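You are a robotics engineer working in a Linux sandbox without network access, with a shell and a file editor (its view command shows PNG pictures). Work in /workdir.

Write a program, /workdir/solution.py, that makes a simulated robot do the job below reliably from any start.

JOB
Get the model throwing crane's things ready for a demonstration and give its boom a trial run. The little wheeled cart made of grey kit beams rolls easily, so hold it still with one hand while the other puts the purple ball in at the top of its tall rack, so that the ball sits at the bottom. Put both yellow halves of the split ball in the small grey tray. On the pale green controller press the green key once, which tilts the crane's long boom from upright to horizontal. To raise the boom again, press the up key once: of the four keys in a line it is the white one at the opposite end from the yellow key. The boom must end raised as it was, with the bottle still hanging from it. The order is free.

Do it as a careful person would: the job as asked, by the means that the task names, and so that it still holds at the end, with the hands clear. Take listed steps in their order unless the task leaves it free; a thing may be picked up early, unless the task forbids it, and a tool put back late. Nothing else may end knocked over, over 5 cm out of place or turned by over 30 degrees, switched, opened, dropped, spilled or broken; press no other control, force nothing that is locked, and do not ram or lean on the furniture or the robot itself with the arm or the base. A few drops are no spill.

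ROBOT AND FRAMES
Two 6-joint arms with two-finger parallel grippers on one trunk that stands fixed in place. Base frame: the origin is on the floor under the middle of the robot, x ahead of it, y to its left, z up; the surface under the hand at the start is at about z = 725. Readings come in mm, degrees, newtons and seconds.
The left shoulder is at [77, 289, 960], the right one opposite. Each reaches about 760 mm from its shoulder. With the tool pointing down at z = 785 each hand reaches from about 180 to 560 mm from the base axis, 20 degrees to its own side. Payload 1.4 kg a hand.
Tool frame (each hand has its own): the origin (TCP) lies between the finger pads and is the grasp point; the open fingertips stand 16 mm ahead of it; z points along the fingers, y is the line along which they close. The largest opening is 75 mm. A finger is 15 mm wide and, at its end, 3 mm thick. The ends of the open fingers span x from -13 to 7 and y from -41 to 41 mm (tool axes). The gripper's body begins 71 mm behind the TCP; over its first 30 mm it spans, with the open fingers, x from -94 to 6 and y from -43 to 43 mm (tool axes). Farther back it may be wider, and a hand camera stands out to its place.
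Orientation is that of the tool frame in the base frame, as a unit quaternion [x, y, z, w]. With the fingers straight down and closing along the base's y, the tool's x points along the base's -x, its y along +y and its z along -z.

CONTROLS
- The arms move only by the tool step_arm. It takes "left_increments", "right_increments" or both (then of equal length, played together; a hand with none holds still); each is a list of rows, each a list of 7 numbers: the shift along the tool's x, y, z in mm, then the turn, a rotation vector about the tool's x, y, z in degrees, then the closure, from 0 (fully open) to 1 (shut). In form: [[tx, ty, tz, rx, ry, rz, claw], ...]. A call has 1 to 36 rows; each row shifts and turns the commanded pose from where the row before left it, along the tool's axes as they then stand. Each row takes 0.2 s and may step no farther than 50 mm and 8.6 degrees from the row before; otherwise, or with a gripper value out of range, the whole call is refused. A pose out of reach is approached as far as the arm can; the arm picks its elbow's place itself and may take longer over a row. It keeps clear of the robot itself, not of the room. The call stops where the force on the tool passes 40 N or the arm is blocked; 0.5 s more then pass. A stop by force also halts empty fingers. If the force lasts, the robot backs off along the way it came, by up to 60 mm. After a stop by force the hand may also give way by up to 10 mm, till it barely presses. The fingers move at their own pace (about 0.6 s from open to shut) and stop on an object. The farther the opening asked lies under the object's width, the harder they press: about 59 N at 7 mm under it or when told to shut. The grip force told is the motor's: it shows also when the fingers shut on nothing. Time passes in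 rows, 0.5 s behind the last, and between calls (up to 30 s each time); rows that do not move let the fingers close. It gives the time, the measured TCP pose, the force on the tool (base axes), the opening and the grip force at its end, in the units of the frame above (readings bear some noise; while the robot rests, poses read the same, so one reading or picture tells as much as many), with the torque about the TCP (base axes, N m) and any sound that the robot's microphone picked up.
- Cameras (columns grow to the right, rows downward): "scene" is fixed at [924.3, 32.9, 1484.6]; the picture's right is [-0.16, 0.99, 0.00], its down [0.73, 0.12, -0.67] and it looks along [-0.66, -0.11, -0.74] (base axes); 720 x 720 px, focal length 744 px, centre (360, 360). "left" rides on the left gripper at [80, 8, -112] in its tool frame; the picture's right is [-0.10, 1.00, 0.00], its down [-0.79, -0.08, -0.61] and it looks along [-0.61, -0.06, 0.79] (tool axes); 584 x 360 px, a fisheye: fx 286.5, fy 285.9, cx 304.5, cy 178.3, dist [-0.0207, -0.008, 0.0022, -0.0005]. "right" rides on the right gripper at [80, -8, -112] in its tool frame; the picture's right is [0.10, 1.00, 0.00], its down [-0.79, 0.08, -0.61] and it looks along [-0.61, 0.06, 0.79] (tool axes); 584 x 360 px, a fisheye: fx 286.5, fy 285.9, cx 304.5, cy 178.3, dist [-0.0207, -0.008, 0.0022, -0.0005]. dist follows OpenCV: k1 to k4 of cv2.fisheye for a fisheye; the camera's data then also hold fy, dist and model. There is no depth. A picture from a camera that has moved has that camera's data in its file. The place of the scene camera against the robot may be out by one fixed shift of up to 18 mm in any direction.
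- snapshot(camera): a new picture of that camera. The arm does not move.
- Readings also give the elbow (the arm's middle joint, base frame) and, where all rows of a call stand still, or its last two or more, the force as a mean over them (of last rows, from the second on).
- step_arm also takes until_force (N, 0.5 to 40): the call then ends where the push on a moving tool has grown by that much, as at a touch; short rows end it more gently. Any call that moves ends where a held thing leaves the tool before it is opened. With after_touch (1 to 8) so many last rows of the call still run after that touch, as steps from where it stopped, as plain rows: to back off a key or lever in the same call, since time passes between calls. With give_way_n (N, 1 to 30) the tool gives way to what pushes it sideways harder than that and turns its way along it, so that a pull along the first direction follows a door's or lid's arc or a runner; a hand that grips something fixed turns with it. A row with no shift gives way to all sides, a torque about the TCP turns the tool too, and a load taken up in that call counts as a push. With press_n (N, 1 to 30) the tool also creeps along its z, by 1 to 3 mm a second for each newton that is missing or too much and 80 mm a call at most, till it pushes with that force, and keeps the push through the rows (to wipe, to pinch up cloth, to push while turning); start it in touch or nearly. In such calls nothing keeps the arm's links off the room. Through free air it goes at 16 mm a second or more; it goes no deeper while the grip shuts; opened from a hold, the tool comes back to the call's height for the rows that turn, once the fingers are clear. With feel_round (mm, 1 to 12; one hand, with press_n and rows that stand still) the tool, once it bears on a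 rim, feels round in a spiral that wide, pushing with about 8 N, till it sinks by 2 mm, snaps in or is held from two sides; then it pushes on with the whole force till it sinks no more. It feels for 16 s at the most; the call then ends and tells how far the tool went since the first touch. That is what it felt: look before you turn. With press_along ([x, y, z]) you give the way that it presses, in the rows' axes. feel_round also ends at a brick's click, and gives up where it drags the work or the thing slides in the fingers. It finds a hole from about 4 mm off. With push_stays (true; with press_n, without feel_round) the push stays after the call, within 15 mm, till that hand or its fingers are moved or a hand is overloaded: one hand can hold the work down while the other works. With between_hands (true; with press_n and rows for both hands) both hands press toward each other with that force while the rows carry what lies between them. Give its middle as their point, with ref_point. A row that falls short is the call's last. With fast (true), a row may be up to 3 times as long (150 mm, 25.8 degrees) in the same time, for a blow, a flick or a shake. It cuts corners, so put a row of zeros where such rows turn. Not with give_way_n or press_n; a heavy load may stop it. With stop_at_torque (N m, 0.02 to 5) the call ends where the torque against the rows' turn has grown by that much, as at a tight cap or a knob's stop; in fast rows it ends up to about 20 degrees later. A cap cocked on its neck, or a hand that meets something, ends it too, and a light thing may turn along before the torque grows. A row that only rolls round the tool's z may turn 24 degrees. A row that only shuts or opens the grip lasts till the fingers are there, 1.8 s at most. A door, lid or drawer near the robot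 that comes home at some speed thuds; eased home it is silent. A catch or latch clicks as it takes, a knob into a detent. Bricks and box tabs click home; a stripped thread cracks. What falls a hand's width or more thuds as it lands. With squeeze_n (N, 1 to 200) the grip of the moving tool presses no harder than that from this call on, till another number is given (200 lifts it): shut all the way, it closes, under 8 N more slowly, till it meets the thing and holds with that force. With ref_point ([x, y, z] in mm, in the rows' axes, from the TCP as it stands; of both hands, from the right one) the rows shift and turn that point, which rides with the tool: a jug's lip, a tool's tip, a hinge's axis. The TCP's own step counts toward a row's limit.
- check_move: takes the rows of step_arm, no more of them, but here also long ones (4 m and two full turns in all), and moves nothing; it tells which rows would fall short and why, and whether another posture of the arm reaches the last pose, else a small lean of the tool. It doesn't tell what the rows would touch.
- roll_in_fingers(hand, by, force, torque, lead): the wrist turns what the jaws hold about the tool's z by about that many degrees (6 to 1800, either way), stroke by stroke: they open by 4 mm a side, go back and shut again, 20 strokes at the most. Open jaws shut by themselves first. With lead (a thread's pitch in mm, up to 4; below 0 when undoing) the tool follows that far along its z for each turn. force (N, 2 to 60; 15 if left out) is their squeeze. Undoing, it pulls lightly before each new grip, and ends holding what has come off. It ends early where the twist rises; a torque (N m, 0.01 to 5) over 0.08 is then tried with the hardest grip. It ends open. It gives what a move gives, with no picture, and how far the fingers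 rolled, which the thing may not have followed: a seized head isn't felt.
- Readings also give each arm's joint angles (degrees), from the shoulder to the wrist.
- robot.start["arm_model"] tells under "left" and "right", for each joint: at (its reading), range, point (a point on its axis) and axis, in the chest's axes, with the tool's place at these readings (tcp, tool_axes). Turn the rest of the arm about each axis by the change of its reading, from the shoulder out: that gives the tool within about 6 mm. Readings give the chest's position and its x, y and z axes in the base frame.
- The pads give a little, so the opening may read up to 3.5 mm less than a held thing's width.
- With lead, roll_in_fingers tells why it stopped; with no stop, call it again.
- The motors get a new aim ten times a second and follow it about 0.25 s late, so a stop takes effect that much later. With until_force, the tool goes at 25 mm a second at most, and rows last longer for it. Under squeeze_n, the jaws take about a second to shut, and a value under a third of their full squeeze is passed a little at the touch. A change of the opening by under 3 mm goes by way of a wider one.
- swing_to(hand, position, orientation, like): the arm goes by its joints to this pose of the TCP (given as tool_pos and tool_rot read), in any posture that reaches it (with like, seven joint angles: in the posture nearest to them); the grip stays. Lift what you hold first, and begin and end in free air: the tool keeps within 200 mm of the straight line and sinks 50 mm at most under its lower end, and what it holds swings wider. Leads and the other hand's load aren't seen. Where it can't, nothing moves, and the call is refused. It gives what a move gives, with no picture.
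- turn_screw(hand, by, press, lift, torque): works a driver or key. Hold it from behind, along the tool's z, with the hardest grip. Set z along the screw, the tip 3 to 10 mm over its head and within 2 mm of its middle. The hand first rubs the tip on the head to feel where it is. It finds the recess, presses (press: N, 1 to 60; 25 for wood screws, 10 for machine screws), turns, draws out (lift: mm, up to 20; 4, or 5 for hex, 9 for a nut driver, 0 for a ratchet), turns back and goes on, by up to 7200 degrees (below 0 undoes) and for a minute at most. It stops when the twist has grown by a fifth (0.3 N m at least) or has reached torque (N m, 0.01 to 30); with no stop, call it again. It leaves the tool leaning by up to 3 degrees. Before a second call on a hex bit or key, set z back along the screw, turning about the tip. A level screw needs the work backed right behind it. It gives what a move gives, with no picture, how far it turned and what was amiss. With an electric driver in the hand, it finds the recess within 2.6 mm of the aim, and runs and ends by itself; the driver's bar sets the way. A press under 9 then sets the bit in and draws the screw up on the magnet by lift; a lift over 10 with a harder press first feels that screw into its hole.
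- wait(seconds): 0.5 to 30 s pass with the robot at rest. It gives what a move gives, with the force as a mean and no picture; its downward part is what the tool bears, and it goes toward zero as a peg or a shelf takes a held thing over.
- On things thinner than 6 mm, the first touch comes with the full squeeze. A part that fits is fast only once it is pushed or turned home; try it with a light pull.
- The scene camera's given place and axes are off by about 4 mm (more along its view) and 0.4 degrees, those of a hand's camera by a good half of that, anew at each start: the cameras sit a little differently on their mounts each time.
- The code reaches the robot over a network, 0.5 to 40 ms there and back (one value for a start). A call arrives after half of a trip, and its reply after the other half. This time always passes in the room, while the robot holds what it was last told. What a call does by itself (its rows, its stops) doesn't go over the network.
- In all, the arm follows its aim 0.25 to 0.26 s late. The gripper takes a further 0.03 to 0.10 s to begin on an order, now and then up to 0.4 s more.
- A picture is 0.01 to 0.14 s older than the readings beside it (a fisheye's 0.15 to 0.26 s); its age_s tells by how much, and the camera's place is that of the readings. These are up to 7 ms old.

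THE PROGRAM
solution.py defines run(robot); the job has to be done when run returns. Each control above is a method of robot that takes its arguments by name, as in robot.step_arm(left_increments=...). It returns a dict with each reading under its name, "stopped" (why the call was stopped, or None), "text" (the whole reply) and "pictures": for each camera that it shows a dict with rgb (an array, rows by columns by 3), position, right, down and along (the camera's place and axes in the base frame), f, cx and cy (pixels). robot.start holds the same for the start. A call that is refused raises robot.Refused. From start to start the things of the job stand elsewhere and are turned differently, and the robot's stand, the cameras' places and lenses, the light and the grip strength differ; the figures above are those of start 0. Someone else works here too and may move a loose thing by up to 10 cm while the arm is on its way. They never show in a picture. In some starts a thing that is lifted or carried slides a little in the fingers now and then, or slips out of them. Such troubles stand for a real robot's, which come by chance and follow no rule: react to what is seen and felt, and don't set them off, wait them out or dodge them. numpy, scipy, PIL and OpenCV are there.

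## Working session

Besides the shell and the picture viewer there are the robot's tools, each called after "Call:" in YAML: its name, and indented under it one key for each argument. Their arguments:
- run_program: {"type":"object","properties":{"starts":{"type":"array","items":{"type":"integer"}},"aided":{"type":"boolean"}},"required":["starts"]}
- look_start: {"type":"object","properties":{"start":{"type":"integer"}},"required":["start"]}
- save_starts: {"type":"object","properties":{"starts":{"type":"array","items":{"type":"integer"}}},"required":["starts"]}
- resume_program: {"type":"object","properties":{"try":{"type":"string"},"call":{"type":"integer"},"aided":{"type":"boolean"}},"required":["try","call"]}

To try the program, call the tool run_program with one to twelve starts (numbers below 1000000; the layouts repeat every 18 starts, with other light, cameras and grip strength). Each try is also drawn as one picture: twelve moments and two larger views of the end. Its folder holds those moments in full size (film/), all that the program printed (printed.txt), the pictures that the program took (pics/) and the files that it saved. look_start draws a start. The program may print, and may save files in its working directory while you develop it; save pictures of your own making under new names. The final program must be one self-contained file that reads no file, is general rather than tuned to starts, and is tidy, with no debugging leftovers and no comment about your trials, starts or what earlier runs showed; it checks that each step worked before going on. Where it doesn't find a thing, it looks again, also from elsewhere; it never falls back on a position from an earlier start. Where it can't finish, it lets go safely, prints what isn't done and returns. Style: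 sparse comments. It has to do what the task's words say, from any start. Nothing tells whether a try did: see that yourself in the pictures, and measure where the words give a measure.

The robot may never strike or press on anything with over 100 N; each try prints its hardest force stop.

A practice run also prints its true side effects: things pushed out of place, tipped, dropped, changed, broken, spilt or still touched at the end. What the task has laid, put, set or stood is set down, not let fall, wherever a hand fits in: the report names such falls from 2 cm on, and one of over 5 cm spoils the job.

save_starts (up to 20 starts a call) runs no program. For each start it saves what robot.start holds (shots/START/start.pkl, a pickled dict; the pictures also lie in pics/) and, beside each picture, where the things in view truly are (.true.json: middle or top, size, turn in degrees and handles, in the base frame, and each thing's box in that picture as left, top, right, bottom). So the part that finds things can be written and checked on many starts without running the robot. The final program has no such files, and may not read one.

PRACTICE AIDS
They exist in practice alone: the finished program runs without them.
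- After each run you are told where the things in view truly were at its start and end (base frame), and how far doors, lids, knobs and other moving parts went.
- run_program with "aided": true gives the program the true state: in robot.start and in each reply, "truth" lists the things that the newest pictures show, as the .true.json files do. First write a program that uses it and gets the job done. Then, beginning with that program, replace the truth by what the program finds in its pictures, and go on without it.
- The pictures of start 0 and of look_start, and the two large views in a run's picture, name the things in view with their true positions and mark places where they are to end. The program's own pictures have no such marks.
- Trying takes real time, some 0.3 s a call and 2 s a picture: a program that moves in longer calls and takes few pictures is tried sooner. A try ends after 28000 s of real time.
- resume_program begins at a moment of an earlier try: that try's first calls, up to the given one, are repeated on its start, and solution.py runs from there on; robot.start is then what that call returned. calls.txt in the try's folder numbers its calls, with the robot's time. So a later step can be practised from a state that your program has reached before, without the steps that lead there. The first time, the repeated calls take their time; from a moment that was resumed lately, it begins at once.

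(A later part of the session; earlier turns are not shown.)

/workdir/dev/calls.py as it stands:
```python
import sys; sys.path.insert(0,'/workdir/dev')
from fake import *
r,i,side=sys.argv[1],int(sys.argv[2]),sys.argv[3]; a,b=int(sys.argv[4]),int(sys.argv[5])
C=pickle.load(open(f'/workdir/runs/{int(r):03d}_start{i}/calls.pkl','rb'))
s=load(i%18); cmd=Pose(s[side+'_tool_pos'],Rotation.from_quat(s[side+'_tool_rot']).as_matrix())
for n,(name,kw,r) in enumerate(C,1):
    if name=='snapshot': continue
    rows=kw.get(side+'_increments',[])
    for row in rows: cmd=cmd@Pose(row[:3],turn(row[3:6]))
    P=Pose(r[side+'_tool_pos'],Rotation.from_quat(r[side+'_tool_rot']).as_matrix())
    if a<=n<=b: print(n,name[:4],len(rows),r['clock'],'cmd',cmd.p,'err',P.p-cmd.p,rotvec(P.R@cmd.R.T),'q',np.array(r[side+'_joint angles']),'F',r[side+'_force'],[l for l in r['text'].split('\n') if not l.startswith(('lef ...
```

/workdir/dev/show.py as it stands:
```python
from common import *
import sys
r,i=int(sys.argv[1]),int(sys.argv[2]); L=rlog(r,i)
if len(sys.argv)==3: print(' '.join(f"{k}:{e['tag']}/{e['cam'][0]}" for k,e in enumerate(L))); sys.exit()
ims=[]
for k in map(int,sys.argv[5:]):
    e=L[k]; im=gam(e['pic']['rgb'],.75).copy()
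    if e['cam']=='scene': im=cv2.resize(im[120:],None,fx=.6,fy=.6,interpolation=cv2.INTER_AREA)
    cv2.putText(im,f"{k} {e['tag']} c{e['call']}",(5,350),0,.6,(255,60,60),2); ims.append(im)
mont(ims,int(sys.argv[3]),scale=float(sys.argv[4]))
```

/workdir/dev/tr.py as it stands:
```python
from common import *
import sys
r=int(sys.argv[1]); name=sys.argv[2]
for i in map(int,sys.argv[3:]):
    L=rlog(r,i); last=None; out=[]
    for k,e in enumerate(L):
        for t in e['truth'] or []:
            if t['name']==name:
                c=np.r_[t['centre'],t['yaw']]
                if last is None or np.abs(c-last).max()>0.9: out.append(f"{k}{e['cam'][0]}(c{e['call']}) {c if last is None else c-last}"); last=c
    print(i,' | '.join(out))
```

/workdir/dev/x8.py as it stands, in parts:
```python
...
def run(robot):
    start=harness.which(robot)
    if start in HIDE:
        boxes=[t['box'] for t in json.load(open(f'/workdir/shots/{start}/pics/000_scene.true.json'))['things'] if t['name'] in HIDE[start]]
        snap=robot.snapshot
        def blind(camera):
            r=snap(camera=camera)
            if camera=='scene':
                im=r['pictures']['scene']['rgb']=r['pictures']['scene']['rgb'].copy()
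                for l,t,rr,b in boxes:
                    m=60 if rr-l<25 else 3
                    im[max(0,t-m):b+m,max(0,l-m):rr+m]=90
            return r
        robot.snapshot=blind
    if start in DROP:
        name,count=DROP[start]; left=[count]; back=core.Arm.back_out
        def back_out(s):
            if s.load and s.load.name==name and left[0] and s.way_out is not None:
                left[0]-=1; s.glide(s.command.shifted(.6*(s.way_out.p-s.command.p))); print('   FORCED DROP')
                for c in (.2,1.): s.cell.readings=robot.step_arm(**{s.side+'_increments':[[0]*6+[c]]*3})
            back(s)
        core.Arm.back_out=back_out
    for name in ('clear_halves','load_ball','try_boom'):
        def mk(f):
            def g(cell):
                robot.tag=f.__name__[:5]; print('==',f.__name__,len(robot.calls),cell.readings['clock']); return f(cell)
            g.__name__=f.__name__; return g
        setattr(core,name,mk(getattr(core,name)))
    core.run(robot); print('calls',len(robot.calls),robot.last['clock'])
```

Call:
run_program:
  starts: [25,31,54,100,101,102,104,105]
  aided: true

```text
start 25: the program ran to its end; ended at 348 s after 163 calls; force stops 0; side effects: none; picture: runs/025_start25/film.png
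truly, at the start (base frame, mm): ball cart middle [341.0, -168.0, 834.0], turned -122.0 degrees; plastic ball middle [519.0, -266.0, 751.0], turned 3.0 degrees; cart ball rack top [330.0, -168.0, 770.0], turned -122.0 degrees; half of a split ball middle [515.0, 120.0, 738.0], turned -113.0 degrees; grey scrap tray top [404.0, 61.0, 728.0], turned -21.0 degrees; half of a split ball middle [488.0, -107.0, 738.0], turned 11.0 degrees; level key middle [604.0, -6.0, 770.0], slid to -0.0 (shut 0.0, open 2.0); up key middle [617.0, 17.0, 770.0], slid to -0.0 (shut 0.0, open 2.0); ball gate middle [304.0, -149.0, 781.0], turned to 0.0 degrees (shut 0.0, open 95.0); cart lamp key middle [388.0, -198.0, 796.0], slid to -0.0 (shut 0.0, open 2.0); cart wheel middle [335.0, -244.0, 753.0], turned to 0.0 degrees (shut 0.0, open 360.0); cart front wheel middle [252.0, -175.0, 736.0], turned to 0.0 degrees (shut 0.0, open 360.0); cart wheel middle [406.0, -130.0, 753.0], turned to 0.0 degrees (shut 0.0, open 360.0); cart front wheel middle [309.0, -85.0, 736.0], turned to 0.0 degrees (shut 0.0, open 360.0); scrap tray middle [404.0, 61.0, 742.0], turned -21.0 degrees; angle sensor cable middle [551.0, 147.0, 810.0]
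truly, at the end (base frame, mm): ball cart middle [340.0, -169.0, 834.0], turned -120.0 degrees; plastic ball middle [325.0, -167.0, 796.0], turned 154.0 degrees; cart ball rack top [330.0, -170.0, 770.0], turned -120.0 degrees; half of a split ball middle [429.0, 44.0, 742.0], turned -142.0 degrees; grey scrap tray top [402.0, 61.0, 728.0], turned -20.0 degrees; half of a split ball middle [370.0, 73.0, 742.0], turned 71.0 degrees; level key middle [604.0, -6.0, 770.0], slid to -0.0 (shut 0.0, open 2.0); up key middle [617.0, 17.0, 770.0], slid to -0.0 (shut 0.0, open 2.0); ball gate middle [303.0, -151.0, 781.0], turned to 0.0 degrees (shut 0.0, open 95.0); printer front flap middle [244.0, -491.0, 935.0], turned to -0.0 degrees (shut 0.0, open 88.0); cart lamp key middle [389.0, -198.0, 796.0], slid to -0.0 (shut 0.0, open 2.0); cart wheel middle [337.0, -245.0, 753.0], turned to -8.1 degrees (shut 0.0, open 360.0); cart front wheel middle [251.0, -179.0, 736.0], turned to 29.5 degrees (shut 0.0, open 360.0); cart front wheel middle [306.0, -87.0, 736.0], turned to 36.0 degrees (shut 0.0, open 360.0); cart wheel middle [405.0, -129.0, 753.0], turned to -0.7 degrees (shut 0.0, open 360.0); long boom middle [584.0, 251.0, 977.0], turned to -0.0 degrees (shut 0.0, open 54.0)
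truly, parts that move: level key slides from 0 (shut) to 2 (open) mm: -0 at the start, -0 to 2 on the way, -0 at the end; up key slides from 0 (shut) to 2 (open) mm: -0 at the start, -0 to 2 on the way, -0 at the end; ball gate turns from 0 (shut) to 95 (open) degrees: 0 at the start, 0 to 0 on the way, 0 at the end; cart lamp key slides from 0 (shut) to 2 (open) mm: -0 at the start, -0 to -0 on the way, -0 at the end; cart wheel turns from 0 (shut) to 360 (open) degrees: 0 at the start, -1 to 0.6 on the way, 0.6 at the end; cart front wheel turns from 0 (shut) to 360 (open) degrees: 0 at the start, -2.2 to 0 on the way, -2.2 at the end; cart wheel turns from 0 (shut) to 360 (open) degrees: 0 at the start, 0 to 3.6 on the way, 3.6 at the end; cart front wheel turns from 0 (shut) to 360 (open) degrees: 0 at the start, -1.6 to 0 on the way, -1.6 at the end
 (607, -29, -119), 'tray': (402, 55, 160)} None True in [37.6 -2.  26.1] [-27.4   3.8  25.9]
== try_boom 163 346.5
All done.
calls 163 346.5
real 581

start 31: the program ran to its end; ended at 526 s after 198 calls; force stops 0; side effects: none; picture: runs/025_start31/film.png
truly, at the start (base frame, mm): ball cart middle [405.0, -168.0, 834.0], turned -134.0 degrees; plastic ball middle [530.0, -233.0, 751.0], turned 87.0 degrees; cart ball rack top [395.0, -167.0, 770.0], turned -134.0 degrees; half of a split ball middle [504.0, 199.0, 738.0], turned 152.0 degrees; grey scrap tray top [437.0, 91.0, 728.0], turned 164.0 degrees; half of a split ball middle [502.0, -35.0, 738.0], turned -135.0 degrees; level key middle [640.0, 30.0, 770.0], slid to -0.0 (shut 0.0, open 2.0); up key middle [652.0, 52.0, 770.0], slid to -0.0 (shut 0.0, open 2.0); ball gate middle [374.0, -142.0, 781.0], turned to 0.0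 degrees (shut 0.0, open 95.0); cart lamp key middle [446.0, -208.0, 796.0], slid to -0.0 (shut 0.0, open 2.0); cart wheel middle [384.0, -241.0, 753.0], turned to 0.0 degrees (shut 0.0, open 360.0); cart front wheel middle [317.0, -157.0, 736.0], turned to 0.0 degrees (shut 0.0, open 360.0); cart wheel middle [477.0, -145.0, 753.0], turned to 0.0 degrees (shut 0.0, open 360.0); cart front wheel middle [391.0, -80.0, 736.0], turned to 0.0 degrees (shut 0.0, open 360.0); scrap tray middle [437.0, 91.0, 742.0], turned 164.0 degrees; printer front flap middle [279.0, -456.0, 935.0], turned to -0.0 degrees (shut 0.0, open 88.0)
truly, at the end (base frame, mm): ball cart middle [412.0, -171.0, 834.0], turned -140.0 degrees; plastic ball middle [399.0, -164.0, 796.0], turned 154.0 degrees; cart ball rack top [402.0, -168.0, 770.0], turned -140.0 degrees; half of a split ball middle [400.0, 93.0, 742.0], turned 137.0 degrees; grey scrap tray top [437.0, 91.0, 728.0], turned 165.0 degrees; half of a split ball middle [469.0, 85.0, 742.0], turned 119.0 degrees; level key middle [640.0, 30.0, 770.0], slid to -0.0 (shut 0.0, open 2.0); up key middle [652.0, 52.0, 770.0], slid to -0.0 (shut 0.0, open 2.0); printer front flap middle [279.0, -456.0, 935.0], turned to -0.0 degrees (shut 0.0, open 88.0); ball gate middle [383.0, -141.0, 781.0], turned to 0.0 degrees (shut 0.0, open 95.0); cart front wheel middle [325.0, -150.0, 736.0], turned to -26.0 degrees (shut 0.0, open 360.0); cart wheel middle [383.0, -241.0, 753.0], turned to -3.8 degrees (shut 0.0, open 360.0); cart lamp key middle [448.0, -214.0, 796.0], slid to -0.0 (shut 0.0, open 2.0); cart front wheel middle [406.0, -81.0, 736.0], turned to -29.8 degrees (shut 0.0, open 360.0); scrap tray middle [437.0, 91.0, 742.0], turned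 165.0 degrees; cart wheel middle [486.0, -154.0, 753.0], turned to -25.8 degrees (shut 0.0, open 360.0)
truly, parts that move: level key slides from 0 (shut) to 2 (open) mm: -0 at the start, -0 to 2 on the way, -0 at the end; up key slides from 0 (shut) to 2 (open) mm: -0 at the start, -0 to 2 on the way, -0 at the end; ball gate turns from 0 (shut) to 95 (open) degrees: 0 at the start, 0 to 0 on the way, 0 at the end; cart lamp key slides from 0 (shut) to 2 (open) mm: -0 at the start, -0 to -0 on the way, -0 at the end; cart wheel turns from 0 (shut) to 360 (open) degrees: 0 at the start, 0 to 0 on the way, 0 at the end; cart front wheel turns from 0 (shut) to 360 (open) degrees: 0 at the start, 0 to 0 on the way, 0 at the end; cart wheel turns from 0 (shut) to 360 (open) degrees: 0 at the start, 0 to 0 on the way, 0 at the end; cart front wheel turns from 0 (shut) to 360 (open) degrees: 0 at the start, 0 to 0 on the way, 0 at the end
': (645, 7, -119), 'tray': (439, 89, 164)} None True in [39.1 11.3 26.1] [-30.2   0.8  26. ]
== try_boom 198 516.0
All done.
calls 198 516.0
real 887

start 54: the program ran to its end; ended at 410 s after 160 calls; force stops 0; side effects: none; picture: runs/025_start54/film.png
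truly, at the start (base frame, mm): ball cart middle [323.0, -133.0, 834.0], turned -87.0 degrees; plastic ball middle [499.0, -235.0, 751.0], turned -77.0 degrees; cart ball rack top [315.0, -140.0, 770.0], turned -87.0 degrees; half of a split ball middle [525.0, 155.0, 738.0], turned -55.0 degrees; grey scrap tray top [431.0, 78.0, 728.0], turned -135.0 degrees; half of a split ball middle [502.0, -35.0, 738.0], turned -135.0 degrees; level key middle [640.0, 30.0, 770.0], slid to -0.0 (shut 0.0, open 2.0); up key middle [652.0, 52.0, 770.0], slid to -0.0 (shut 0.0, open 2.0); ball gate middle [282.0, -139.0, 781.0], turned to 0.0 degrees (shut 0.0, open 95.0); cart lamp key middle [379.0, -131.0, 796.0], slid to -0.0 (shut 0.0, open 2.0); scrap tray middle [431.0, 78.0, 742.0], turned -135.0 degrees; cart wheel middle [355.0, -65.0, 753.0], turned to 0.0 degrees (shut 0.0, open 360.0); cart wheel middle [362.0, -198.0, 753.0], turned to 0.0 degrees (shut 0.0, open 360.0); cart front wheel middle [254.0, -190.0, 736.0], turned to 0.0 degrees (shut 0.0, open 360.0); printer front flap middle [279.0, -456.0, 935.0], turned to -0.0 degrees (shut 0.0, open 88.0); cart front wheel middle [249.0, -83.0, 736.0], turned to 0.0 degrees (shut 0.0, open 360.0)
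truly, at the end (base frame, mm): ball cart middle [329.0, -134.0, 834.0], turned -86.0 degrees; plastic ball middle [321.0, -139.0, 796.0], turned 47.0 degrees; cart ball rack top [321.0, -140.0, 770.0], turned -86.0 degrees; half of a split ball middle [410.0, 64.0, 742.0], turned 161.0 degrees; grey scrap tray top [433.0, 77.0, 728.0], turned -134.0 degrees; half of a split ball middle [457.0, 102.0, 742.0], turned -89.0 degrees; level key middle [640.0, 30.0, 770.0], slid to -0.0 (shut 0.0, open 2.0); up key middle [652.0, 52.0, 770.0], slid to -0.0 (shut 0.0, open 2.0); printer front flap middle [279.0, -456.0, 935.0], turned to -0.0 degrees (shut 0.0, open 88.0); ball gate middle [288.0, -140.0, 781.0], turned to 0.0 degrees (shut 0.0, open 95.0); cart front wheel middle [261.0, -192.0, 736.0], turned to -8.1 degrees (shut 0.0, open 360.0); cart lamp key middle [385.0, -130.0, 796.0], slid to -0.0 (shut 0.0, open 2.0); cart wheel middle [369.0, -198.0, 753.0], turned to -15.1 degrees (shut 0.0, open 360.0); cart front wheel middle [254.0, -85.0, 736.0], turned to -7.1 degrees (shut 0.0, open 360.0); cart wheel middle [360.0, -64.0, 753.0], turned to -10.9 degrees (shut 0.0, open 360.0); scrap tray middle [433.0, 77.0, 742.0], turned -134.0 degrees
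truly, parts that move: level key slides from 0 (shut) to 2 (open) mm: -0 at the start, -0 to 2 on the way, -0 at the end; up key slides from 0 (shut) to 2 (open) mm: -0 at the start, -0 to 2 on the way, -0 at the end; ball gate turns from 0 (shut) to 95 (open) degrees: 0 at the start, 0 to 0 on the way, 0 at the end; cart lamp key slides from 0 (shut) to 2 (open) mm: -0 at the start, -0 to -0 on the way, -0 at the end; cart wheel turns from 0 (shut) to 360 (open) degrees: 0 at the start, -0.2 to 0 on the way, -0.2 at the end; cart wheel turns from 0 (shut) to 360 (open) degrees: 0 at the start, -0.6 to 0 on the way, -0.6 at the end; cart front wheel turns from 0 (shut) to 360 (open) degrees: 0 at the start, -1.1 to 0 on the way, -1.1 at the end; printer front flap turns from 0 (shut) to 88 (open) degrees: -0 at the start, -0 to -0 on the way, -0 at the end
cont': (642, 5, -119), 'tray': (431, 72, 45)} None True in [-30.9   7.1  26. ] [3.6 0.3 0. ]
== try_boom 160 399.5
All done.
calls 160 399.5
real 740

start 100: the program ran to its end; ended at 558 s after 194 calls; force stops 0; side effects: none; picture: runs/025_start100/film.png
truly, at the start (base frame, mm): ball cart middle [396.0, -152.0, 834.0], turned -114.0 degrees; plastic ball middle [543.0, -283.0, 751.0], turned -32.0 degrees; cart ball rack top [386.0, -154.0, 770.0], turned -114.0 degrees; half of a split ball middle [506.0, 163.0, 738.0], turned -144.0 degrees; grey scrap tray top [440.0, 96.0, 728.0], turned 138.0 degrees; half of a split ball middle [511.0, -62.0, 738.0], turned 69.0 degrees; level key middle [640.0, 30.0, 770.0], slid to -0.0 (shut 0.0, open 2.0); up key middle [652.0, 52.0, 770.0], slid to -0.0 (shut 0.0, open 2.0); cart lamp key middle [447.0, -175.0, 796.0], slid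 to -0.0 (shut 0.0, open 2.0); ball gate middle [357.0, -138.0, 781.0], turned to 0.0 degrees (shut 0.0, open 95.0); cart wheel middle [401.0, -227.0, 753.0], turned to 0.0 degrees (shut 0.0, open 360.0); cart front wheel middle [309.0, -171.0, 736.0], turned to 0.0 degrees (shut 0.0, open 360.0); cart wheel middle [456.0, -105.0, 753.0], turned to 0.0 degrees (shut 0.0, open 360.0); cart front wheel middle [353.0, -73.0, 736.0], turned to 0.0 degrees (shut 0.0, open 360.0); scrap tray middle [440.0, 96.0, 742.0], turned 138.0 degrees; printer front flap middle [279.0, -456.0, 935.0], turned to -0.0 degrees (shut 0.0, open 88.0)
truly, at the end (base frame, mm): ball cart middle [393.0, -151.0, 834.0], turned -113.0 degrees; plastic ball middle [378.0, -150.0, 796.0], turned 96.0 degrees; cart ball rack top [383.0, -154.0, 770.0], turned -113.0 degrees; half of a split ball middle [415.0, 127.0, 742.0], turned 98.0 degrees; grey scrap tray top [438.0, 97.0, 728.0], turned 138.0 degrees; half of a split ball middle [455.0, 73.0, 742.0], turned 105.0 degrees; level key middle [640.0, 30.0, 770.0], slid to -0.0 (shut 0.0, open 2.0); up key middle [652.0, 52.0, 770.0], slid to -0.0 (shut 0.0, open 2.0); printer front flap middle [279.0, -456.0, 935.0], turned to -0.0 degrees (shut 0.0, open 88.0); ball gate middle [354.0, -138.0, 781.0], turned to 0.0 degrees (shut 0.0, open 95.0); cart front wheel middle [306.0, -172.0, 736.0], turned to 11.4 degrees (shut 0.0, open 360.0); cart wheel middle [399.0, -227.0, 753.0], turned to 3.1 degrees (shut 0.0, open 360.0); cart lamp key middle [445.0, -174.0, 796.0], slid to -0.0 (shut 0.0, open 2.0); cart front wheel middle [349.0, -74.0, 736.0], turned to 18.5 degrees (shut 0.0, open 360.0); cart wheel middle [452.0, -104.0, 753.0],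 turned to 6.8 degrees (shut 0.0, open 360.0); scrap tray middle [438.0, 97.0, 742.0], turned 138.0 degrees
truly, parts that move: level key slides from 0 (shut) to 2 (open) mm: -0 at the start, -0 to 2 on the way, -0 at the end; up key slides from 0 (shut) to 2 (open) mm: -0 at the start, -0 to 2 on the way, -0 at the end; cart lamp key slides from 0 (shut) to 2 (open) mm: -0 at the start, -0 to -0 on the way, -0 at the end; ball gate turns from 0 (shut) to 95 (open) degrees: 0 at the start, 0 to 0 on the way, 0 at the end; cart wheel turns from 0 (shut) to 360 (open) degrees: 0 at the start, 0 to 0 on the way, 0 at the end; cart front wheel turns from 0 (shut) to 360 (open) degrees: 0 at the start, -3.1 to 0 on the way, -3.1 at the end; cart wheel turns from 0 (shut) to 360 (open) degrees: 0 at the start, -1 to 0 on the way, -1 at the end; cart front wheel turns from 0 (shut) to 360 (open) degrees: 0 at the start, 0 to 0 on the way, 0 at the end
: (642, 16, -120), 'tray': (440, 87, 138)} None True in [-27.8   6.4  29.9] [38.6 -5.8 30.3]
== try_boom 194 557.9
All done.
calls 194 557.9
real 936

start 101: the program ran to its end; ended at 422 s after 156 calls; force stops 0; side effects: none; picture: runs/025_start101/film.png
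truly, at the start (base frame, mm): ball cart middle [424.0, -144.0, 834.0], turned -105.0 degrees; plastic ball middle [608.0, -310.0, 751.0], turned 127.0 degrees; cart ball rack top [414.0, -147.0, 770.0], turned -105.0 degrees; half of a split ball middle [520.0, 147.0, 738.0], turned -126.0 degrees; grey scrap tray top [467.0, 43.0, 728.0], turned -135.0 degrees; half of a split ball middle [537.0, -71.0, 738.0], turned -135.0 degrees; level key middle [675.0, -6.0, 770.0], slid to -0.0 (shut 0.0, open 2.0); up key middle [687.0, 17.0, 770.0], slid to -0.0 (shut 0.0, open 2.0); ball gate middle [384.0, -136.0, 781.0], turned to 0.0 degrees (shut 0.0, open 95.0); cart front wheel middle [341.0, -177.0, 736.0], turned to 0.0 degrees (shut 0.0, open 360.0); cart lamp key middle [479.0, -158.0, 796.0], slid to -0.0 (shut 0.0, open 2.0); cart front wheel middle [369.0, -74.0, 736.0], turned to 0.0 degrees (shut 0.0, open 360.0); cart wheel middle [441.0, -218.0, 753.0], turned to 0.0 degrees (shut 0.0, open 360.0); scrap tray middle [467.0, 43.0, 742.0], turned -135.0 degrees; cart wheel middle [476.0, -88.0, 753.0], turned to 0.0 degrees (shut 0.0, open 360.0); printer front flap middle [315.0, -491.0, 935.0], turned to -0.0 degrees (shut 0.0, open 88.0)
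truly, at the end (base frame, mm): ball cart middle [426.0, -145.0, 834.0], turned -104.0 degrees; plastic ball middle [412.0, -151.0, 796.0], turned -128.0 degrees; cart ball rack top [416.0, -149.0, 770.0], turned -104.0 degrees; half of a split ball middle [444.0, 29.0, 742.0], turned 104.0 degrees; grey scrap tray top [466.0, 43.0, 728.0], turned -135.0 degrees; half of a split ball middle [492.0, 68.0, 742.0], turned -124.0 degrees; level key middle [675.0, -6.0, 770.0], slid to -0.0 (shut 0.0, open 2.0); up key middle [687.0, 17.0, 770.0], slid to -0.0 (shut 0.0, open 2.0); printer front flap middle [315.0, -491.0, 935.0], turned to -0.0 degrees (shut 0.0, open 88.0); ball gate middle [385.0, -138.0, 781.0], turned to 0.0 degrees (shut 0.0, open 95.0); cart front wheel middle [344.0, -180.0, 736.0], turned to 5.4 degrees (shut 0.0, open 360.0); cart wheel middle [444.0, -219.0, 753.0], turned to -7.2 degrees (shut 0.0, open 360.0); cart lamp key middle [481.0, -158.0, 796.0], slid to -0.0 (shut 0.0, open 2.0); cart front wheel middle [369.0, -76.0, 736.0], turned to 9.6 degrees (shut 0.0, open 360.0); cart wheel middle [476.0, -88.0, 753.0], turned to -2.3 degrees (shut 0.0, open 360.0); scrap tray middle [466.0, 43.0, 742.0], turned -135.0 degrees
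truly, parts that move: level key slides from 0 (shut) to 2 (open) mm: -0 at the start, -0 to 1.6 on the way, -0 at the end; up key slides from 0 (shut) to 2 (open) mm: -0 at the start, -0 to 2 on the way, -0 at the end; ball gate turns from 0 (shut) to 95 (open) degrees: 0 at the start, 0 to 0 on the way, 0 at the end; cart front wheel turns from 0 (shut) to 360 (open) degrees: 0 at the start, 0 to 0 on the way, 0 at the end; cart lamp key slides from 0 (shut) to 2 (open) mm: -0 at the start, -0 to -0 on the way, -0 at the end; cart front wheel turns from 0 (shut) to 360 (open) degrees: 0 at the start, 0 to 0 on the way, 0 at the end; cart wheel turns from 0 (shut) to 360 (open) degrees: 0 at the start, 0 to 0 on the way, 0 at the end; cart wheel turns from 0 (shut) to 360 (open) degrees: 0 at the start, -2.3 to 0 on the way, -2.3 at the end
: (468, 40, 45), 'cont': (684, -28, -119)} None True in [-27.2  11.7  26.1] [35.   4.9 26.1]
== try_boom 156 409.6
All done.
calls 156 409.6
real 776

start 102: the program ran to its end; ended at 767 s after 187 calls; force stops 0; side effects: none; picture: runs/025_start102/film.png
truly, at the start (base frame, mm): ball cart middle [355.0, -54.0, 834.0], turned -126.0 degrees; plastic ball middle [496.0, -134.0, 751.0], turned -160.0 degrees; cart ball rack top [344.0, -54.0, 770.0], turned -126.0 degrees; half of a split ball middle [511.0, 254.0, 738.0], turned -155.0 degrees; grey scrap tray top [450.0, 158.0, 728.0], turned -54.0 degrees; half of a split ball middle [502.0, 35.0, 738.0], turned -135.0 degrees; level key middle [640.0, 100.0, 770.0], slid to -0.0 (shut 0.0, open 2.0); up key middle [652.0, 123.0, 770.0], slid to -0.0 (shut 0.0, open 2.0); cart lamp key middle [401.0, -87.0, 796.0], slid to -0.0 (shut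 0.0, open 2.0); ball gate middle [320.0, -33.0, 781.0], turned to 0.0 degrees (shut 0.0, open 95.0); cart wheel middle [344.0, -129.0, 753.0], turned to 0.0 degrees (shut 0.0, open 360.0); cart front wheel middle [266.0, -55.0, 736.0], turned to 0.0 degrees (shut 0.0, open 360.0); cart wheel middle [423.0, -21.0, 753.0], turned to 0.0 degrees (shut 0.0, open 360.0); printer front flap middle [279.0, -385.0, 935.0], turned to -0.0 degrees (shut 0.0, open 88.0); cart front wheel middle [328.0, 31.0, 736.0], turned to 0.0 degrees (shut 0.0, open 360.0); scrap tray middle [450.0, 158.0, 742.0], turned -54.0 degrees
truly, at the end (base frame, mm): ball cart middle [355.0, -54.0, 834.0], turned -126.0 degrees; plastic ball middle [344.0, -58.0, 796.0], turned -40.0 degrees; cart ball rack top [344.0, -54.0, 770.0], turned -126.0 degrees; half of a split ball middle [430.0, 196.0, 742.0], turned 74.0 degrees; grey scrap tray top [447.0, 160.0, 728.0], turned -53.0 degrees; half of a split ball middle [468.0, 133.0, 742.0], turned 160.0 degrees; level key middle [640.0, 100.0, 770.0], slid to -0.0 (shut 0.0, open 2.0); up key middle [652.0, 123.0, 770.0], slid to -0.0 (shut 0.0, open 2.0); printer front flap middle [279.0, -385.0, 935.0], turned to -0.0 degrees (shut 0.0, open 88.0); cart wheel middle [344.0, -129.0, 753.0], turned to -0.1 degrees (shut 0.0, open 360.0); cart lamp key middle [401.0, -87.0, 796.0], slid to -0.0 (shut 0.0, open 2.0); ball gate middle [320.0, -33.0, 781.0], turned to 0.0 degrees (shut 0.0, open 95.0); cart front wheel middle [265.0, -55.0, 736.0], turned to 0.1 degrees (shut 0.0, open 360.0); cart front wheel middle [328.0, 31.0, 736.0], turned to 0.4 degrees (shut 0.0, open 360.0); scrap tray middle [447.0, 160.0, 742.0], turned -53.0 degrees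; printer paper drawer middle [373.0, -435.0, 776.0], slid to 0.0 (shut 0.0, open 310.0)
truly, parts that move: level key slides from 0 (shut) to 2 (open) mm: -0 at the start, -0 to 2 on the way, -0 at the end; up key slides from 0 (shut) to 2 (open) mm: -0 at the start, -0 to 2 on the way, -0 at the end; cart lamp key slides from 0 (shut) to 2 (open) mm: -0 at the start, -0 to -0 on the way, -0 at the end; ball gate turns from 0 (shut) to 95 (open) degrees: 0 at the start, 0 to 0 on the way, 0 at the end; cart wheel turns from 0 (shut) to 360 (open) degrees: 0 at the start, -0.2 to 0 on the way, -0.1 at the end; cart front wheel turns from 0 (shut) to 360 (open) degrees: 0 at the start, 0 to 0 on the way, 0 at the end; cart wheel turns from 0 (shut) to 360 (open) degrees: 0 at the start, 0 to 0.4 on the way, 0.3 at the end; printer front flap turns from 0 (shut) to 88 (open) degrees: -0 at the start, -0 to -0 on the way, -0 at the end
442, 166, 127), 'cart': (362, -64, -126)} None True in [-36.3   1.5  26.2] [37.1 -5.5 26.2]
== try_boom 187 767.0
All done.
calls 187 767.0
real 1359

start 104: the program ran to its end; ended at 368 s after 177 calls; force stops 0; side effects: none; picture: runs/025_start104/film.png
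truly, at the start (base frame, mm): ball cart middle [353.0, -144.0, 834.0], turned -105.0 degrees; plastic ball middle [525.0, -288.0, 751.0], turned 155.0 degrees; cart ball rack top [344.0, -147.0, 770.0], turned -105.0 degrees; half of a split ball middle [495.0, 115.0, 738.0], turned -63.0 degrees; grey scrap tray top [400.0, 52.0, 728.0], turned 131.0 degrees; half of a split ball middle [467.0, -71.0, 738.0], turned -135.0 degrees; level key middle [604.0, -6.0, 770.0], slid to -0.0 (shut 0.0, open 2.0); up key middle [617.0, 17.0, 770.0], slid to -0.0 (shut 0.0, open 2.0); cart lamp key middle [408.0, -158.0, 796.0], slid to -0.0 (shut 0.0, open 2.0); ball gate middle [313.0, -136.0, 781.0], turned to 0.0 degrees (shut 0.0, open 95.0); cart wheel middle [370.0, -218.0, 753.0], turned to 0.0 degrees (shut 0.0, open 360.0); cart front wheel middle [271.0, -177.0, 736.0], turned to 0.0 degrees (shut 0.0, open 360.0); cart wheel middle [405.0, -88.0, 753.0], turned to 0.0 degrees (shut 0.0, open 360.0); cart front wheel middle [298.0, -74.0, 736.0], turned to 0.0 degrees (shut 0.0, open 360.0); printer front flap middle [244.0, -491.0, 935.0], turned to -0.0 degrees (shut 0.0, open 88.0); scrap tray middle [400.0, 52.0, 742.0], turned 131.0 degrees
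truly, at the end (base frame, mm): ball cart middle [372.0, -151.0, 834.0], turned -101.0 degrees; plastic ball middle [361.0, -155.0, 796.0], turned -77.0 degrees; cart ball rack top [363.0, -156.0, 770.0], turned -101.0 degrees; half of a split ball middle [425.0, 37.0, 742.0], turned 168.0 degrees; grey scrap tray top [402.0, 51.0, 728.0], turned 132.0 degrees; half of a split ball middle [382.0, 76.0, 742.0], turned 147.0 degrees; level key middle [604.0, -6.0, 770.0], slid to -0.0 (shut 0.0, open 2.0); up key middle [617.0, 17.0, 770.0], slid to -0.0 (shut 0.0, open 2.0); ball gate middle [332.0, -147.0, 781.0], turned to 0.0 degrees (shut 0.0, open 95.0); printer front flap middle [244.0, -491.0, 935.0], turned to -0.0 degrees (shut 0.0, open 88.0); cart front wheel middle [292.0, -190.0, 736.0], turned to -17.5 degrees (shut 0.0, open 360.0); cart lamp key middle [428.0, -162.0, 796.0], slid to -0.0 (shut 0.0, open 2.0); cart wheel middle [394.0, -224.0, 753.0], turned to -51.2 degrees (shut 0.0, open 360.0); cart front wheel middle [313.0, -85.0, 736.0], turned to -12.3 degrees (shut 0.0, open 360.0); cart wheel middle [420.0, -92.0, 753.0], turned to -34.5 degrees (shut 0.0, open 360.0); long boom middle [584.0, 250.0, 977.0], turned to -0.0 degrees (shut 0.0, open 54.0)
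truly, parts that move: level key slides from 0 (shut) to 2 (open) mm: -0 at the start, -0 to 2 on the way, -0 at the end; up key slides from 0 (shut) to 2 (open) mm: -0 at the start, -0 to 2 on the way, -0 at the end; cart lamp key slides from 0 (shut) to 2 (open) mm: -0 at the start, -0 to -0 on the way, -0 at the end; ball gate turns from 0 (shut) to 95 (open) degrees: 0 at the start, 0 to 0 on the way, 0 at the end; cart wheel turns from 0 (shut) to 360 (open) degrees: 0 at the start, 0 to 0 on the way, -0 at the end; cart front wheel turns from 0 (shut) to 360 (open) degrees: 0 at the start, 0 to 0 on the way, -0 at the end; cart wheel turns from 0 (shut) to 360 (open) degrees: 0 at the start, 0 to 0 on the way, -0 at the end; cart front wheel turns from 0 (shut) to 360 (open) degrees: 0 at the start, 0 to 0 on the way, -0 at the end
 (609, -26, -120), 'tray': (406, 50, 132)} None True in [36.4  0.5 26.1] [-20.1  -4.6  26. ]
== try_boom 177 366.4
All done.
calls 177 366.4
real 635

start 105: the program ran to its end; ended at 324 s after 161 calls; force stops 0; side effects: none; picture: runs/025_start105/film.png
truly, at the start (base frame, mm): ball cart middle [362.0, -216.0, 834.0], turned -118.0 degrees; plastic ball middle [518.0, -300.0, 751.0], turned 158.0 degrees; cart ball rack top [352.0, -217.0, 770.0], turned -118.0 degrees; half of a split ball middle [498.0, 123.0, 738.0], turned 9.0 degrees; grey scrap tray top [445.0, -3.0, 728.0], turned -42.0 degrees; half of a split ball middle [502.0, -106.0, 738.0], turned -135.0 degrees; level key middle [640.0, -41.0, 770.0], slid to -0.0 (shut 0.0, open 2.0); up key middle [652.0, -18.0, 770.0], slid to -0.0 (shut 0.0, open 2.0); ball gate middle [325.0, -199.0, 781.0], turned to 0.0 degrees (shut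 0.0, open 95.0); cart lamp key middle [412.0, -243.0, 796.0], slid to -0.0 (shut 0.0, open 2.0); cart wheel middle [362.0, -292.0, 753.0], turned to 0.0 degrees (shut 0.0, open 360.0); cart front wheel middle [274.0, -229.0, 736.0], turned to 0.0 degrees (shut 0.0, open 360.0); cart wheel middle [425.0, -174.0, 753.0], turned to 0.0 degrees (shut 0.0, open 360.0); cart front wheel middle [325.0, -135.0, 736.0], turned to 0.0 degrees (shut 0.0, open 360.0); scrap tray middle [445.0, -3.0, 742.0], turned -42.0 degrees; printer front flap middle [280.0, -526.0, 935.0], turned to -0.0 degrees (shut 0.0, open 88.0)
truly, at the end (base frame, mm): ball cart middle [368.0, -220.0, 834.0], turned -118.0 degrees; plastic ball middle [353.0, -218.0, 796.0], turned -79.0 degrees; cart ball rack top [358.0, -221.0, 770.0], turned -118.0 degrees; half of a split ball middle [470.0, -28.0, 742.0], turned -105.0 degrees; grey scrap tray top [444.0, -4.0, 728.0], turned -41.0 degrees; half of a split ball middle [420.0, 19.0, 742.0], turned -20.0 degrees; level key middle [640.0, -41.0, 770.0], slid to -0.0 (shut 0.0, open 2.0); up key middle [652.0, -18.0, 770.0], slid to -0.0 (shut 0.0, open 2.0); ball gate middle [330.0, -204.0, 781.0], turned to 0.0 degrees (shut 0.0, open 95.0); cart front wheel middle [280.0, -234.0, 736.0], turned to -10.3 degrees (shut 0.0, open 360.0); cart lamp key middle [418.0, -246.0, 796.0], slid to -0.0 (shut 0.0, open 2.0); cart wheel middle [369.0, -296.0, 753.0], turned to -16.3 degrees (shut 0.0, open 360.0); cart front wheel middle [330.0, -139.0, 736.0], turned to -9.1 degrees (shut 0.0, open 360.0); printer front flap middle [280.0, -526.0, 935.0], turned to -0.0 degrees (shut 0.0, open 88.0); cart wheel middle [431.0, -177.0, 753.0], turned to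 -13.4 degrees (shut 0.0, open 360.0); long boom middle [619.0, 215.0, 977.0], turned to -0.0 degrees (shut 0.0, open 54.0)
truly, parts that move: level key slides from 0 (shut) to 2 (open) mm: -0 at the start, -0 to 2 on the way, -0 at the end; up key slides from 0 (shut) to 2 (open) mm: -0 at the start, -0 to 2 on the way, -0 at the end; ball gate turns from 0 (shut) to 95 (open) degrees: 0 at the start, 0 to 0 on the way, 0 at the end; cart lamp key slides from 0 (shut) to 2 (open) mm: -0 at the start, -0 to -0 on the way, -0 at the end; cart wheel turns from 0 (shut) to 360 (open) degrees: 0 at the start, -0.3 to 0 on the way, -0.3 at the end; cart front wheel turns from 0 (shut) to 360 (open) degrees: 0 at the start, -0.7 to 0 on the way, -0.7 at the end; cart wheel turns from 0 (shut) to 360 (open) degrees: 0 at the start, -0.2 to 0 on the way, -0.2 at the end; cart front wheel turns from 0 (shut) to 360 (open) degrees: 0 at the start, -0.4 to 0 on the way, -0.4 at the end
(646, -66, -119), 'tray': (444, -10, 139)} None True in [-37.1   3.3  26.2] [33.6  0.8 26.2]
== try_boom 161 323.2
All done.
calls 161 323.2
real 539
```

```bash
cd /workdir; cat > dev/brief.sh <<'E'
#!/bin/bash
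r=$1; shift
for s in "$@"; do echo "--- $s"; grep -v "survey\|sight\|^real\|^calls" /workdir/runs/${r}_start$s/out.txt | sed -e 's/array//g' -e 's/  */ /g' -e "s/None \['heard: \(.*\)'\]/\1/" | cut -c1-110 | tr '\n' '|'; echo; done
E
chmod +x dev/brief.sh; dev/brief.sh 025 25 31 54 100 101 102 104 105; cd dev; python tr.py 25 "ball cart" 31 54 104 105
```

```text
--- 25
== clear_halves 0 0.0|clear_halves: the half is not where it was|== clear_halves 6 39.2| gripped 49.6| stowed [([34.5, 0.7, 31.1])]| gripped 50.5| stowed [([-32.8, 8.4, 33.2]), ([32.4, 2.2, 31.9])]|== load_ball 68 144.9| gripped 51.1| holding 10.8| !! 116 thud|== try_boom 123 247.1| hover 24.7 -0.5 4.1| hover 8.9 -0.6 1.3| !! 136 click| display LEVEL| hover 26.0 0.8 2.7| hover 10.3 -1.5 1.5| hover 13.1 -0.7 1.2| !! 156 click| display UP|== clear_halves 161 346.5|== load_ball 162 346.5|== try_boom 163 346.5|All done.|
--- 31
== clear_halves 0 0.0| look [440. 80. 725.] left 1.7| align controller 0.85 [ -2.3 -13.5 6.1] [-1.3 -1.8 -4.3]|clear_halves: the half has shifted|== clear_halves 14 68.7| gripped 49.2| stowed [([-32.3, -3.6, 32.6])]| look [439.7 88.2 725. ] left 1.7| align tray 0.73 [ 1.2 -4.6 1. ] [ 1.2 -2.3 -3.6]| look [440. 80. 725.] left 1.7| align tray 0.71 [ 2.5 -4.5 1.9] [ 1.8 -2.8 -3.6]| look [440. -80. 725.] left 2.0| align cart 0.54 [-6.7 0.8 1.4] [ 1. -0.4 -4.9]| look [ 440. -240. 725.] right 6.7| align cart 0.12 [-30.9 -28.6 -20.1] [-6.3 4.4 3.9]| align controller 0.59 [ -7.6 -15.3 -25.6] [-1.3 3.1 -1.5]| look [440. 240. 725.] left 1.7| align tray 0.53 [-7.7 13.4 6.6] [-5. 3.4 -5.5]| align controller 0.0 [0. 0. 0.] [0. 0. 0.]| align cart 0.0 [0. 0. 0.] [0. 0. 0.]| gripped 49.2| stowed [([34.7, 3.8, 28.2]), ([-32.5, -7.3, 28. ])]|== load_ball 96 260.4| look [ 528. -242.7 751. ] left 2.9| align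 cart 0.6 [ 7.2 4.4 -3.7] [ 0.2 -3.7 -2.9]| gripped 51.0| holding 12.4| !! 152 thud|== try_boom 159 416.3| hover 19.5 0.4 3.1| hover 13.7 -0.5 2.9| !! 170 click| display LEVEL| hover 22.6 1.1 4.0| hover 12.5 -1.6 4.1| hover 14.9 -0.2 1.7| !! 191 click| display UP|== clear_halves 196 516.0|== load_ball 197 516.0|== try_boom 198 516.0|All done.|
--- 54
== clear_halves 0 0.0| look [440. 80. 725.] left 1.7| align controller 0.86 [ 4.9 8. 25.6] [-4. -5. 1.]| gripped 48.1| stowed [([-20.6, 3.7, 34. ])]| gripped 50.9| stowed [([31.5, -4.9, 30.5]), ([-27.5, 1.4, 27.5])]|== load_ball 66 167.7| gripped 50.9| holding 10.9| !! 104 thud|== try_boom 111 266.3| hover 23.3 -1.3 3.6| hover 10.3 -0.2 2.6| !! 124 click| display None| display None| display None| hover 26.8 -1.5 1.8| hover 8.9 -2.3 3.0| hover 11.2 -0.3 0.5| !! 153 click| display UP|== clear_halves 158 399.5|== load_ball 159 399.5|== try_boom 160 399.5|All done.|
--- 100
== clear_halves 0 0.0| look [440. 80. 725.] left 1.7| align controller 0.88 [ 5.2 15.6 -1. ] [-1.6 -0.8 2.4]|clear_halves: the half has shifted|== clear_halves 14 71.8| look [437.2 78.9 725. ] left 1.7| align tray 0.78 [-0.4 20.9 -1.3] [ 1. -0.2 2.5]| gripped 49.9| stowed [([-27.8, 6.4, 29.9])]| look [440.3 89.8 725. ] left 1.7| align tray 0.77 [-3.4 9.7 -1.2] [ 0.4 -0.1 2.5]| gripped 49.0| stowed [([38.6, -5.8, 30.3])]| look [439.2 90.2 725. ] left 1.7| align tray 0.79 [-3.7 10.2 -0.9] [ 0.3 -0.6 2.3]|== load_ball 95 285.6| look [440. 80. 725.] left 1.7| align tray 0.78 [-4.4 11.2 -0.6] [ 0.7 -0.4 2.2]| gripped 49.8| holding 10.9|== try_boom 157 420.9| hover 20.1 0.9 1.2| hover 10.9 -0.3 0.9| !! 168 click| display LEVEL| hover 22.5 0.7 0.7| hover 6.6 0.2 0.6| !! 183 click| display UP|== clear_halves 188 521.1| look [440. 87.7 725. ] left 1.7| align tray 0.78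 [-4.4 12.5 -1. ] [ 0.3 -0.3 2.2]|== load_ball 193 557.9|== try_boom 194 557.9|All done.|
--- 101
== clear_halves 0 0.0| look [440. 80. 725.] left 2.3| align tray 0.72 [ 0.2 -1.1 -2.8] [ 3.1 -0.1 -2.1]| gripped 50.7| stowed [([-21.6, 4.9, 37.6])]| gripped 50.8| stowed [([33.2, 1.4, 31.6]), ([-27.4, 7.2, 30.4])]|== load_ball 66 173.0| gripped 49.9| holding 10.9| !! 110 thud|== try_boom 117 288.5| hover 23.9 3.6 4.0| hover 8.5 0.4 1.5| !! 128 click| display LEVEL| hover 25.8 5.5 5.5| hover 8.7 0.5 1.0| !! 146 click| display UP|== clear_halves 154 409.6|== load_ball 155 409.6|== try_boom 156 409.6|All done.|
--- 102
== clear_halves 0 0.0| look [443.8 148.5 725. ] left 4.0| align tray 0.75 [-14.5 9.2 -11.9] [-0.2 5.4 0.4]| look [440. 80. 725.] left 4.0| align tray 0.79 [-11.7 14. -12.2] [0.1 4.9 0.4]| look [440. -80. 725.] left 4.0| align tray 0.58 [-1.1 -0. 7.6] [-1.8 6.7 0.1]| align controller 0.86 [ -5.7 21.8 -18. ] [ 0.4 1.5 -0.4]| gripped 50.0| stowed [([-29.5, -1.4, 31.9])]| look [451.3 160.8 725. ] left 1.7| align tray 0.77 [-8.5 8.3 -3.3] [ 2.8 1.9 -0.7]| look [440. 80. 725.] left 1.7| align tray 0.67 [-0.3 8.7 12.7] [-7.7 0.3 1.4]| look [440. -80. 725.] left 6.4| align cart 0.65 [-30.4 21.7 -1. ] [ 2.5 3.9 -0.7]| look [ 440. -240. 725.] right 3.4| align cart 0.37 [-32. 13.7 -4.1] [0.1 1.4 0.1]| align controller 0.42 [ 23.3 -44.5 72.3] [5.9 2.1 0.2]| align tray 0.54 [-37.8 -54.2 17.3] [ 1.8 -1. -2.5]| look [440. 240. 725.] left 1.7| align tray 0.71 [-10.4 3.5 -7. ] [ 1.3 2.3 -0.5]| gripped 50.6| stowed [([44.7, -4. , 31.6]), ([-25.8, 1.7, 33.8])]|== load_ball 91 345.1| look [368.6 -66.2 725. ] right 5.2| align cart 0.46 [-33.9 16.6 2. ] [0.9 2.2 2. ]| gripped 51.2| holding 14.2| !! 137 thud|== try_boom 144 523.2| hover 20.4 6.8 6.8| hover 10.2 0.8 0.9| !! 155 click|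 display LEVEL| hover 20.0 3.9 4.8| hover 12.0 1.2 3.1| !! 173 click| display UP|== clear_halves 181 668.4|== load_ball 182 668.4| look [362.7 -63.6 725. ] right 5.2| align cart 0.47 [-27.5 13.8 1.9] [0.9 2.2 1.6]|== try_boom 187 767.0|All done.|
--- 104
== clear_halves 0 0.0| gripped 49.0| stowed [([-28.3, -11.8, 29.3])]| gripped 50.6| stowed [([32.4, -1.2, 33.9]), ([-24.9, -8.4, 32.1])]|== load_ball 66 125.1| gripped 50.8| holding 10.8|load_ball: the hand does not see the cart where it was|== load_ball 103 204.6| holding 11.8| !! 127 thud|== try_boom 134 258.5| hover 24.5 0.5 1.2| hover 10.2 -1.5 1.9| hover 14.9 -0.6 1.7| !! 150 click| display LEVEL| hover 23.4 0.0 3.0| hover 11.9 -2.8 3.8| hover 10.7 -0.2 2.3| !! 170 click| display UP|== clear_halves 175 366.4|== load_ball 176 366.4|== try_boom 177 366.4|All done.|
--- 105
== clear_halves 0 0.0| gripped 50.4| stowed [([-38. , -4.2, 32.5])]| gripped 50.7| stowed [([31.2, 0.6, 31.8]), ([-37.5, 2. , 28.5])]|== load_ball 67 124.9| gripped 51.1| holding 11.5| !! 113 thud|== try_boom 120 221.5| hover 27.2 -2.0 2.8| hover 11.5 -1.5 2.5| hover 10.8 -0.4 0.4| !! 137 click| display LEVEL| hover 28.1 -1.3 4.4| hover 11.6 -0.8 1.9| !! 154 click| display UP|== clear_halves 159 323.2|== load_ball 160 323.2|== try_boom 161 323.2|All done.|
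31 0s(c1) [ 405. -168.  834. -134.] | 35s(c143) [ 6. -5.  0. -2.] | 37r(c148) [ 1.  2.  0. -4.] | 38r(c155) [1. 0. 0. 0.] | 39s(c160) [-1.  0.  0.  0.]
54 0s(c1) [ 323. -133.  834.  -87.] | 26s(c96) [ 7. -1.  0.  1.] | 30s(c112) [-1.  0.  0.  0.]
104 0s(c1) [ 353. -144.  834. -105.] | 26s(c96) [12. -4.  3.  2.] | 28s(c104) [-4.  1. -3.  0.] | 33s(c117) [11. -4.  2.  2.] | 34r(c119) [1. 0. 0. 0.] | 38s(c135) [-1.  0. -2.  0.]
105 0s(c1) [ 362. -216.  834. -118.] | 25s(c100) [ 7. -4.  1.  0.] | 30s(c121) [-1.  0. -1.  0.]
```

```bash
cd /workdir/dev; sed -i 's/name,count=DROP\[start\]/what,count=DROP[start]/; s/s.load.name==name/s.load.name==what/' x8.py; grep -A16 "== load_ball 66" ../runs/025_start104/out.txt | cut -c1-150; sed -i 's/s=load(i%18)/s=load(i)/' calls.py; python calls.py 25 104 left 84 98 | cut -c1-190;  python show.py 25 104 3 0.9 23 24 25 26 27 34; cp a.png b.png; python show.py 25 54 | tail -c 400
```

```text
== load_ball 66 125.1
   survey set() {'cart': (342, -145, -106), 'cont': (605, -22, -120), 'tray': (402, 54, 132)} [ 520.9 -287.5  751.3] False in [36.2  0.4 26.1] [-20.2 
     sight ball [8.7 1.2 2.9]
     sight ball [7.7 0.  2.1]
     sight ball [ 6.4 -0.1  2.2]
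   gripped 50.8
     sight cart 0.58 [ -0.5 -13.8   3.9] [-1.1 -4.6 -1.3]
     sight cart 0.53 [ -0.2 -14.8   4.6] [-1.5 -4.9 -1.1]
     sight cart 0.52 [ -1.  -15.8   6.3] [-1.3 -4.2 -2.1]
     sight cart 0.47 [ -1.8 -15.9   7.3] [-1.6 -4.4 -1.5]
   holding 10.8
load_ball: the hand does not see the cart where it was
== load_ball 103 204.6
   survey set() {'cart': (350, -151, -104), 'cont': (606, -24, -120), 'tray': (403, 51, 132)} None False in [36.3  0.5 26.1] [-20.2  -4.6  26. ]
     sight cart 0.56 [ -0.1 -12.3   4.7] [-1.3 -5.  -0.8]
     sight cart 0.53 [  0.3 -12.6   5.4] [-1.6 -4.8 -1. ]
     sight cart 0.52 [ -0.7 -13.5   6.6] [-1.4 -4.6 -1. ]
84 step 24 160.7 cmd [348.4 -16.2 848.7] err [0.9 2.  1.4] [ 0.2 -0.1  0.4] q [ 33.1  27.9   0.  110.6  18.2  38.9 -61.1] F [-5.6, 1.8, 0.5] []
86 step 5 164.0 cmd [347.1 -31.9 851.3] err [-0.4  1.2  2.2] [-0.2 -0.1 -0.1] q [ 35.2  28.7   0.  108.9  17.1  39.3 -58.6] F [-3.4, 2.6, 0.6] []
88 step 6 166.2 cmd [341.8 -56.1 833.7] err [-1.3  3.1  1.8] [ 0.   0.3 -0.2] q [ 38.3  32.2   0.  108.4  11.1  40.5 -54.4] F [-2.8, 2.3, 0.9] []
89 step 4 167.6 cmd [342.7 -58.  834.1] err [-1.9  2.7  1.6] [-0.1  0.4 -0.3] q [ 38.5  32.5   0.  108.   11.2  40.6 -54.2] F [-3.2, 2.7, 1.1] []
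91 step 6 170.0 cmd [337.3 -76.8 822.6] err [-1.2  3.3  2.3] [-0.1  0.2  0. ] q [ 41.   34.9   0.  107.6   6.3  41.9 -50.6] F [-1.0, 1.4, 0.6] []
93 step 6 172.3 cmd [329.9 -98.4 807.8] err [-0.9  3.9  2.2] [-0.1  0.3  0.2] q [ 43.8  38.2   0.  106.3   1.6  43.6 -46.9] F [-2.4, 3.5, 1.2] []
94 step 2 173.2 cmd [329.  -94.5 810. ] err [1.  0.7 0.3] [-0.  0.  0.] q [ 43.7  38.2   0.  106.4   1.6  43.5 -46.9] F [0.1, -0.4, 0.2] []
95 step 3 176.4 cmd [329.  -94.5 810. ] err [ 6.  -2.2  4.3] [-1.3 -1.7 -0.1] q [ 43.5  37.9   0.  106.4   0.3  43.5 -47.6] F [-1.5, 1.1, 0.0] []
97 step 0 185.5 cmd [329.  -94.5 810. ] err [ 6.  -2.1  4.4] [-1.2 -1.6 -0.2] q [ 43.5  37.9   0.  106.3   0.4  43.5 -47.6] F [-1.0, 1.4, 0.3] []
98 step 0 186.6 cmd [329.  -94.5 810. ] err [ 6.  -2.1  4.4] [-1.2 -1.6 -0.2] q [ 43.5  37.9   0.  106.3   0.4  43.5 -47.6] F [-1.9, 1.6, -0.4] []
r/l 16:clear/l 17:clear/s 18:load_/s 19:load_/r 20:load_/r 21:load_/r 22:load_/l 23:load_/l 24:load_/l 25:load_/l 26:load_/s 27:load_/r 28:load_/r 29:load_/r 30:try_b/s 31:try_b/l 32:try_b/l 33:try_b/l 34:try_b/l 35:try_b/s 36:try_b/l 37:try_b/l 38:try_b/s 39:try_b/l 40:try_b/l 41:try_b/s 42:try_b/l 43:try_b/l 44:try_b/s 45:try_b/l 46:try_b/l 47:try_b/l 48:try_b/l 49:try_b/s 50:clear/s 51:load_/s
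```

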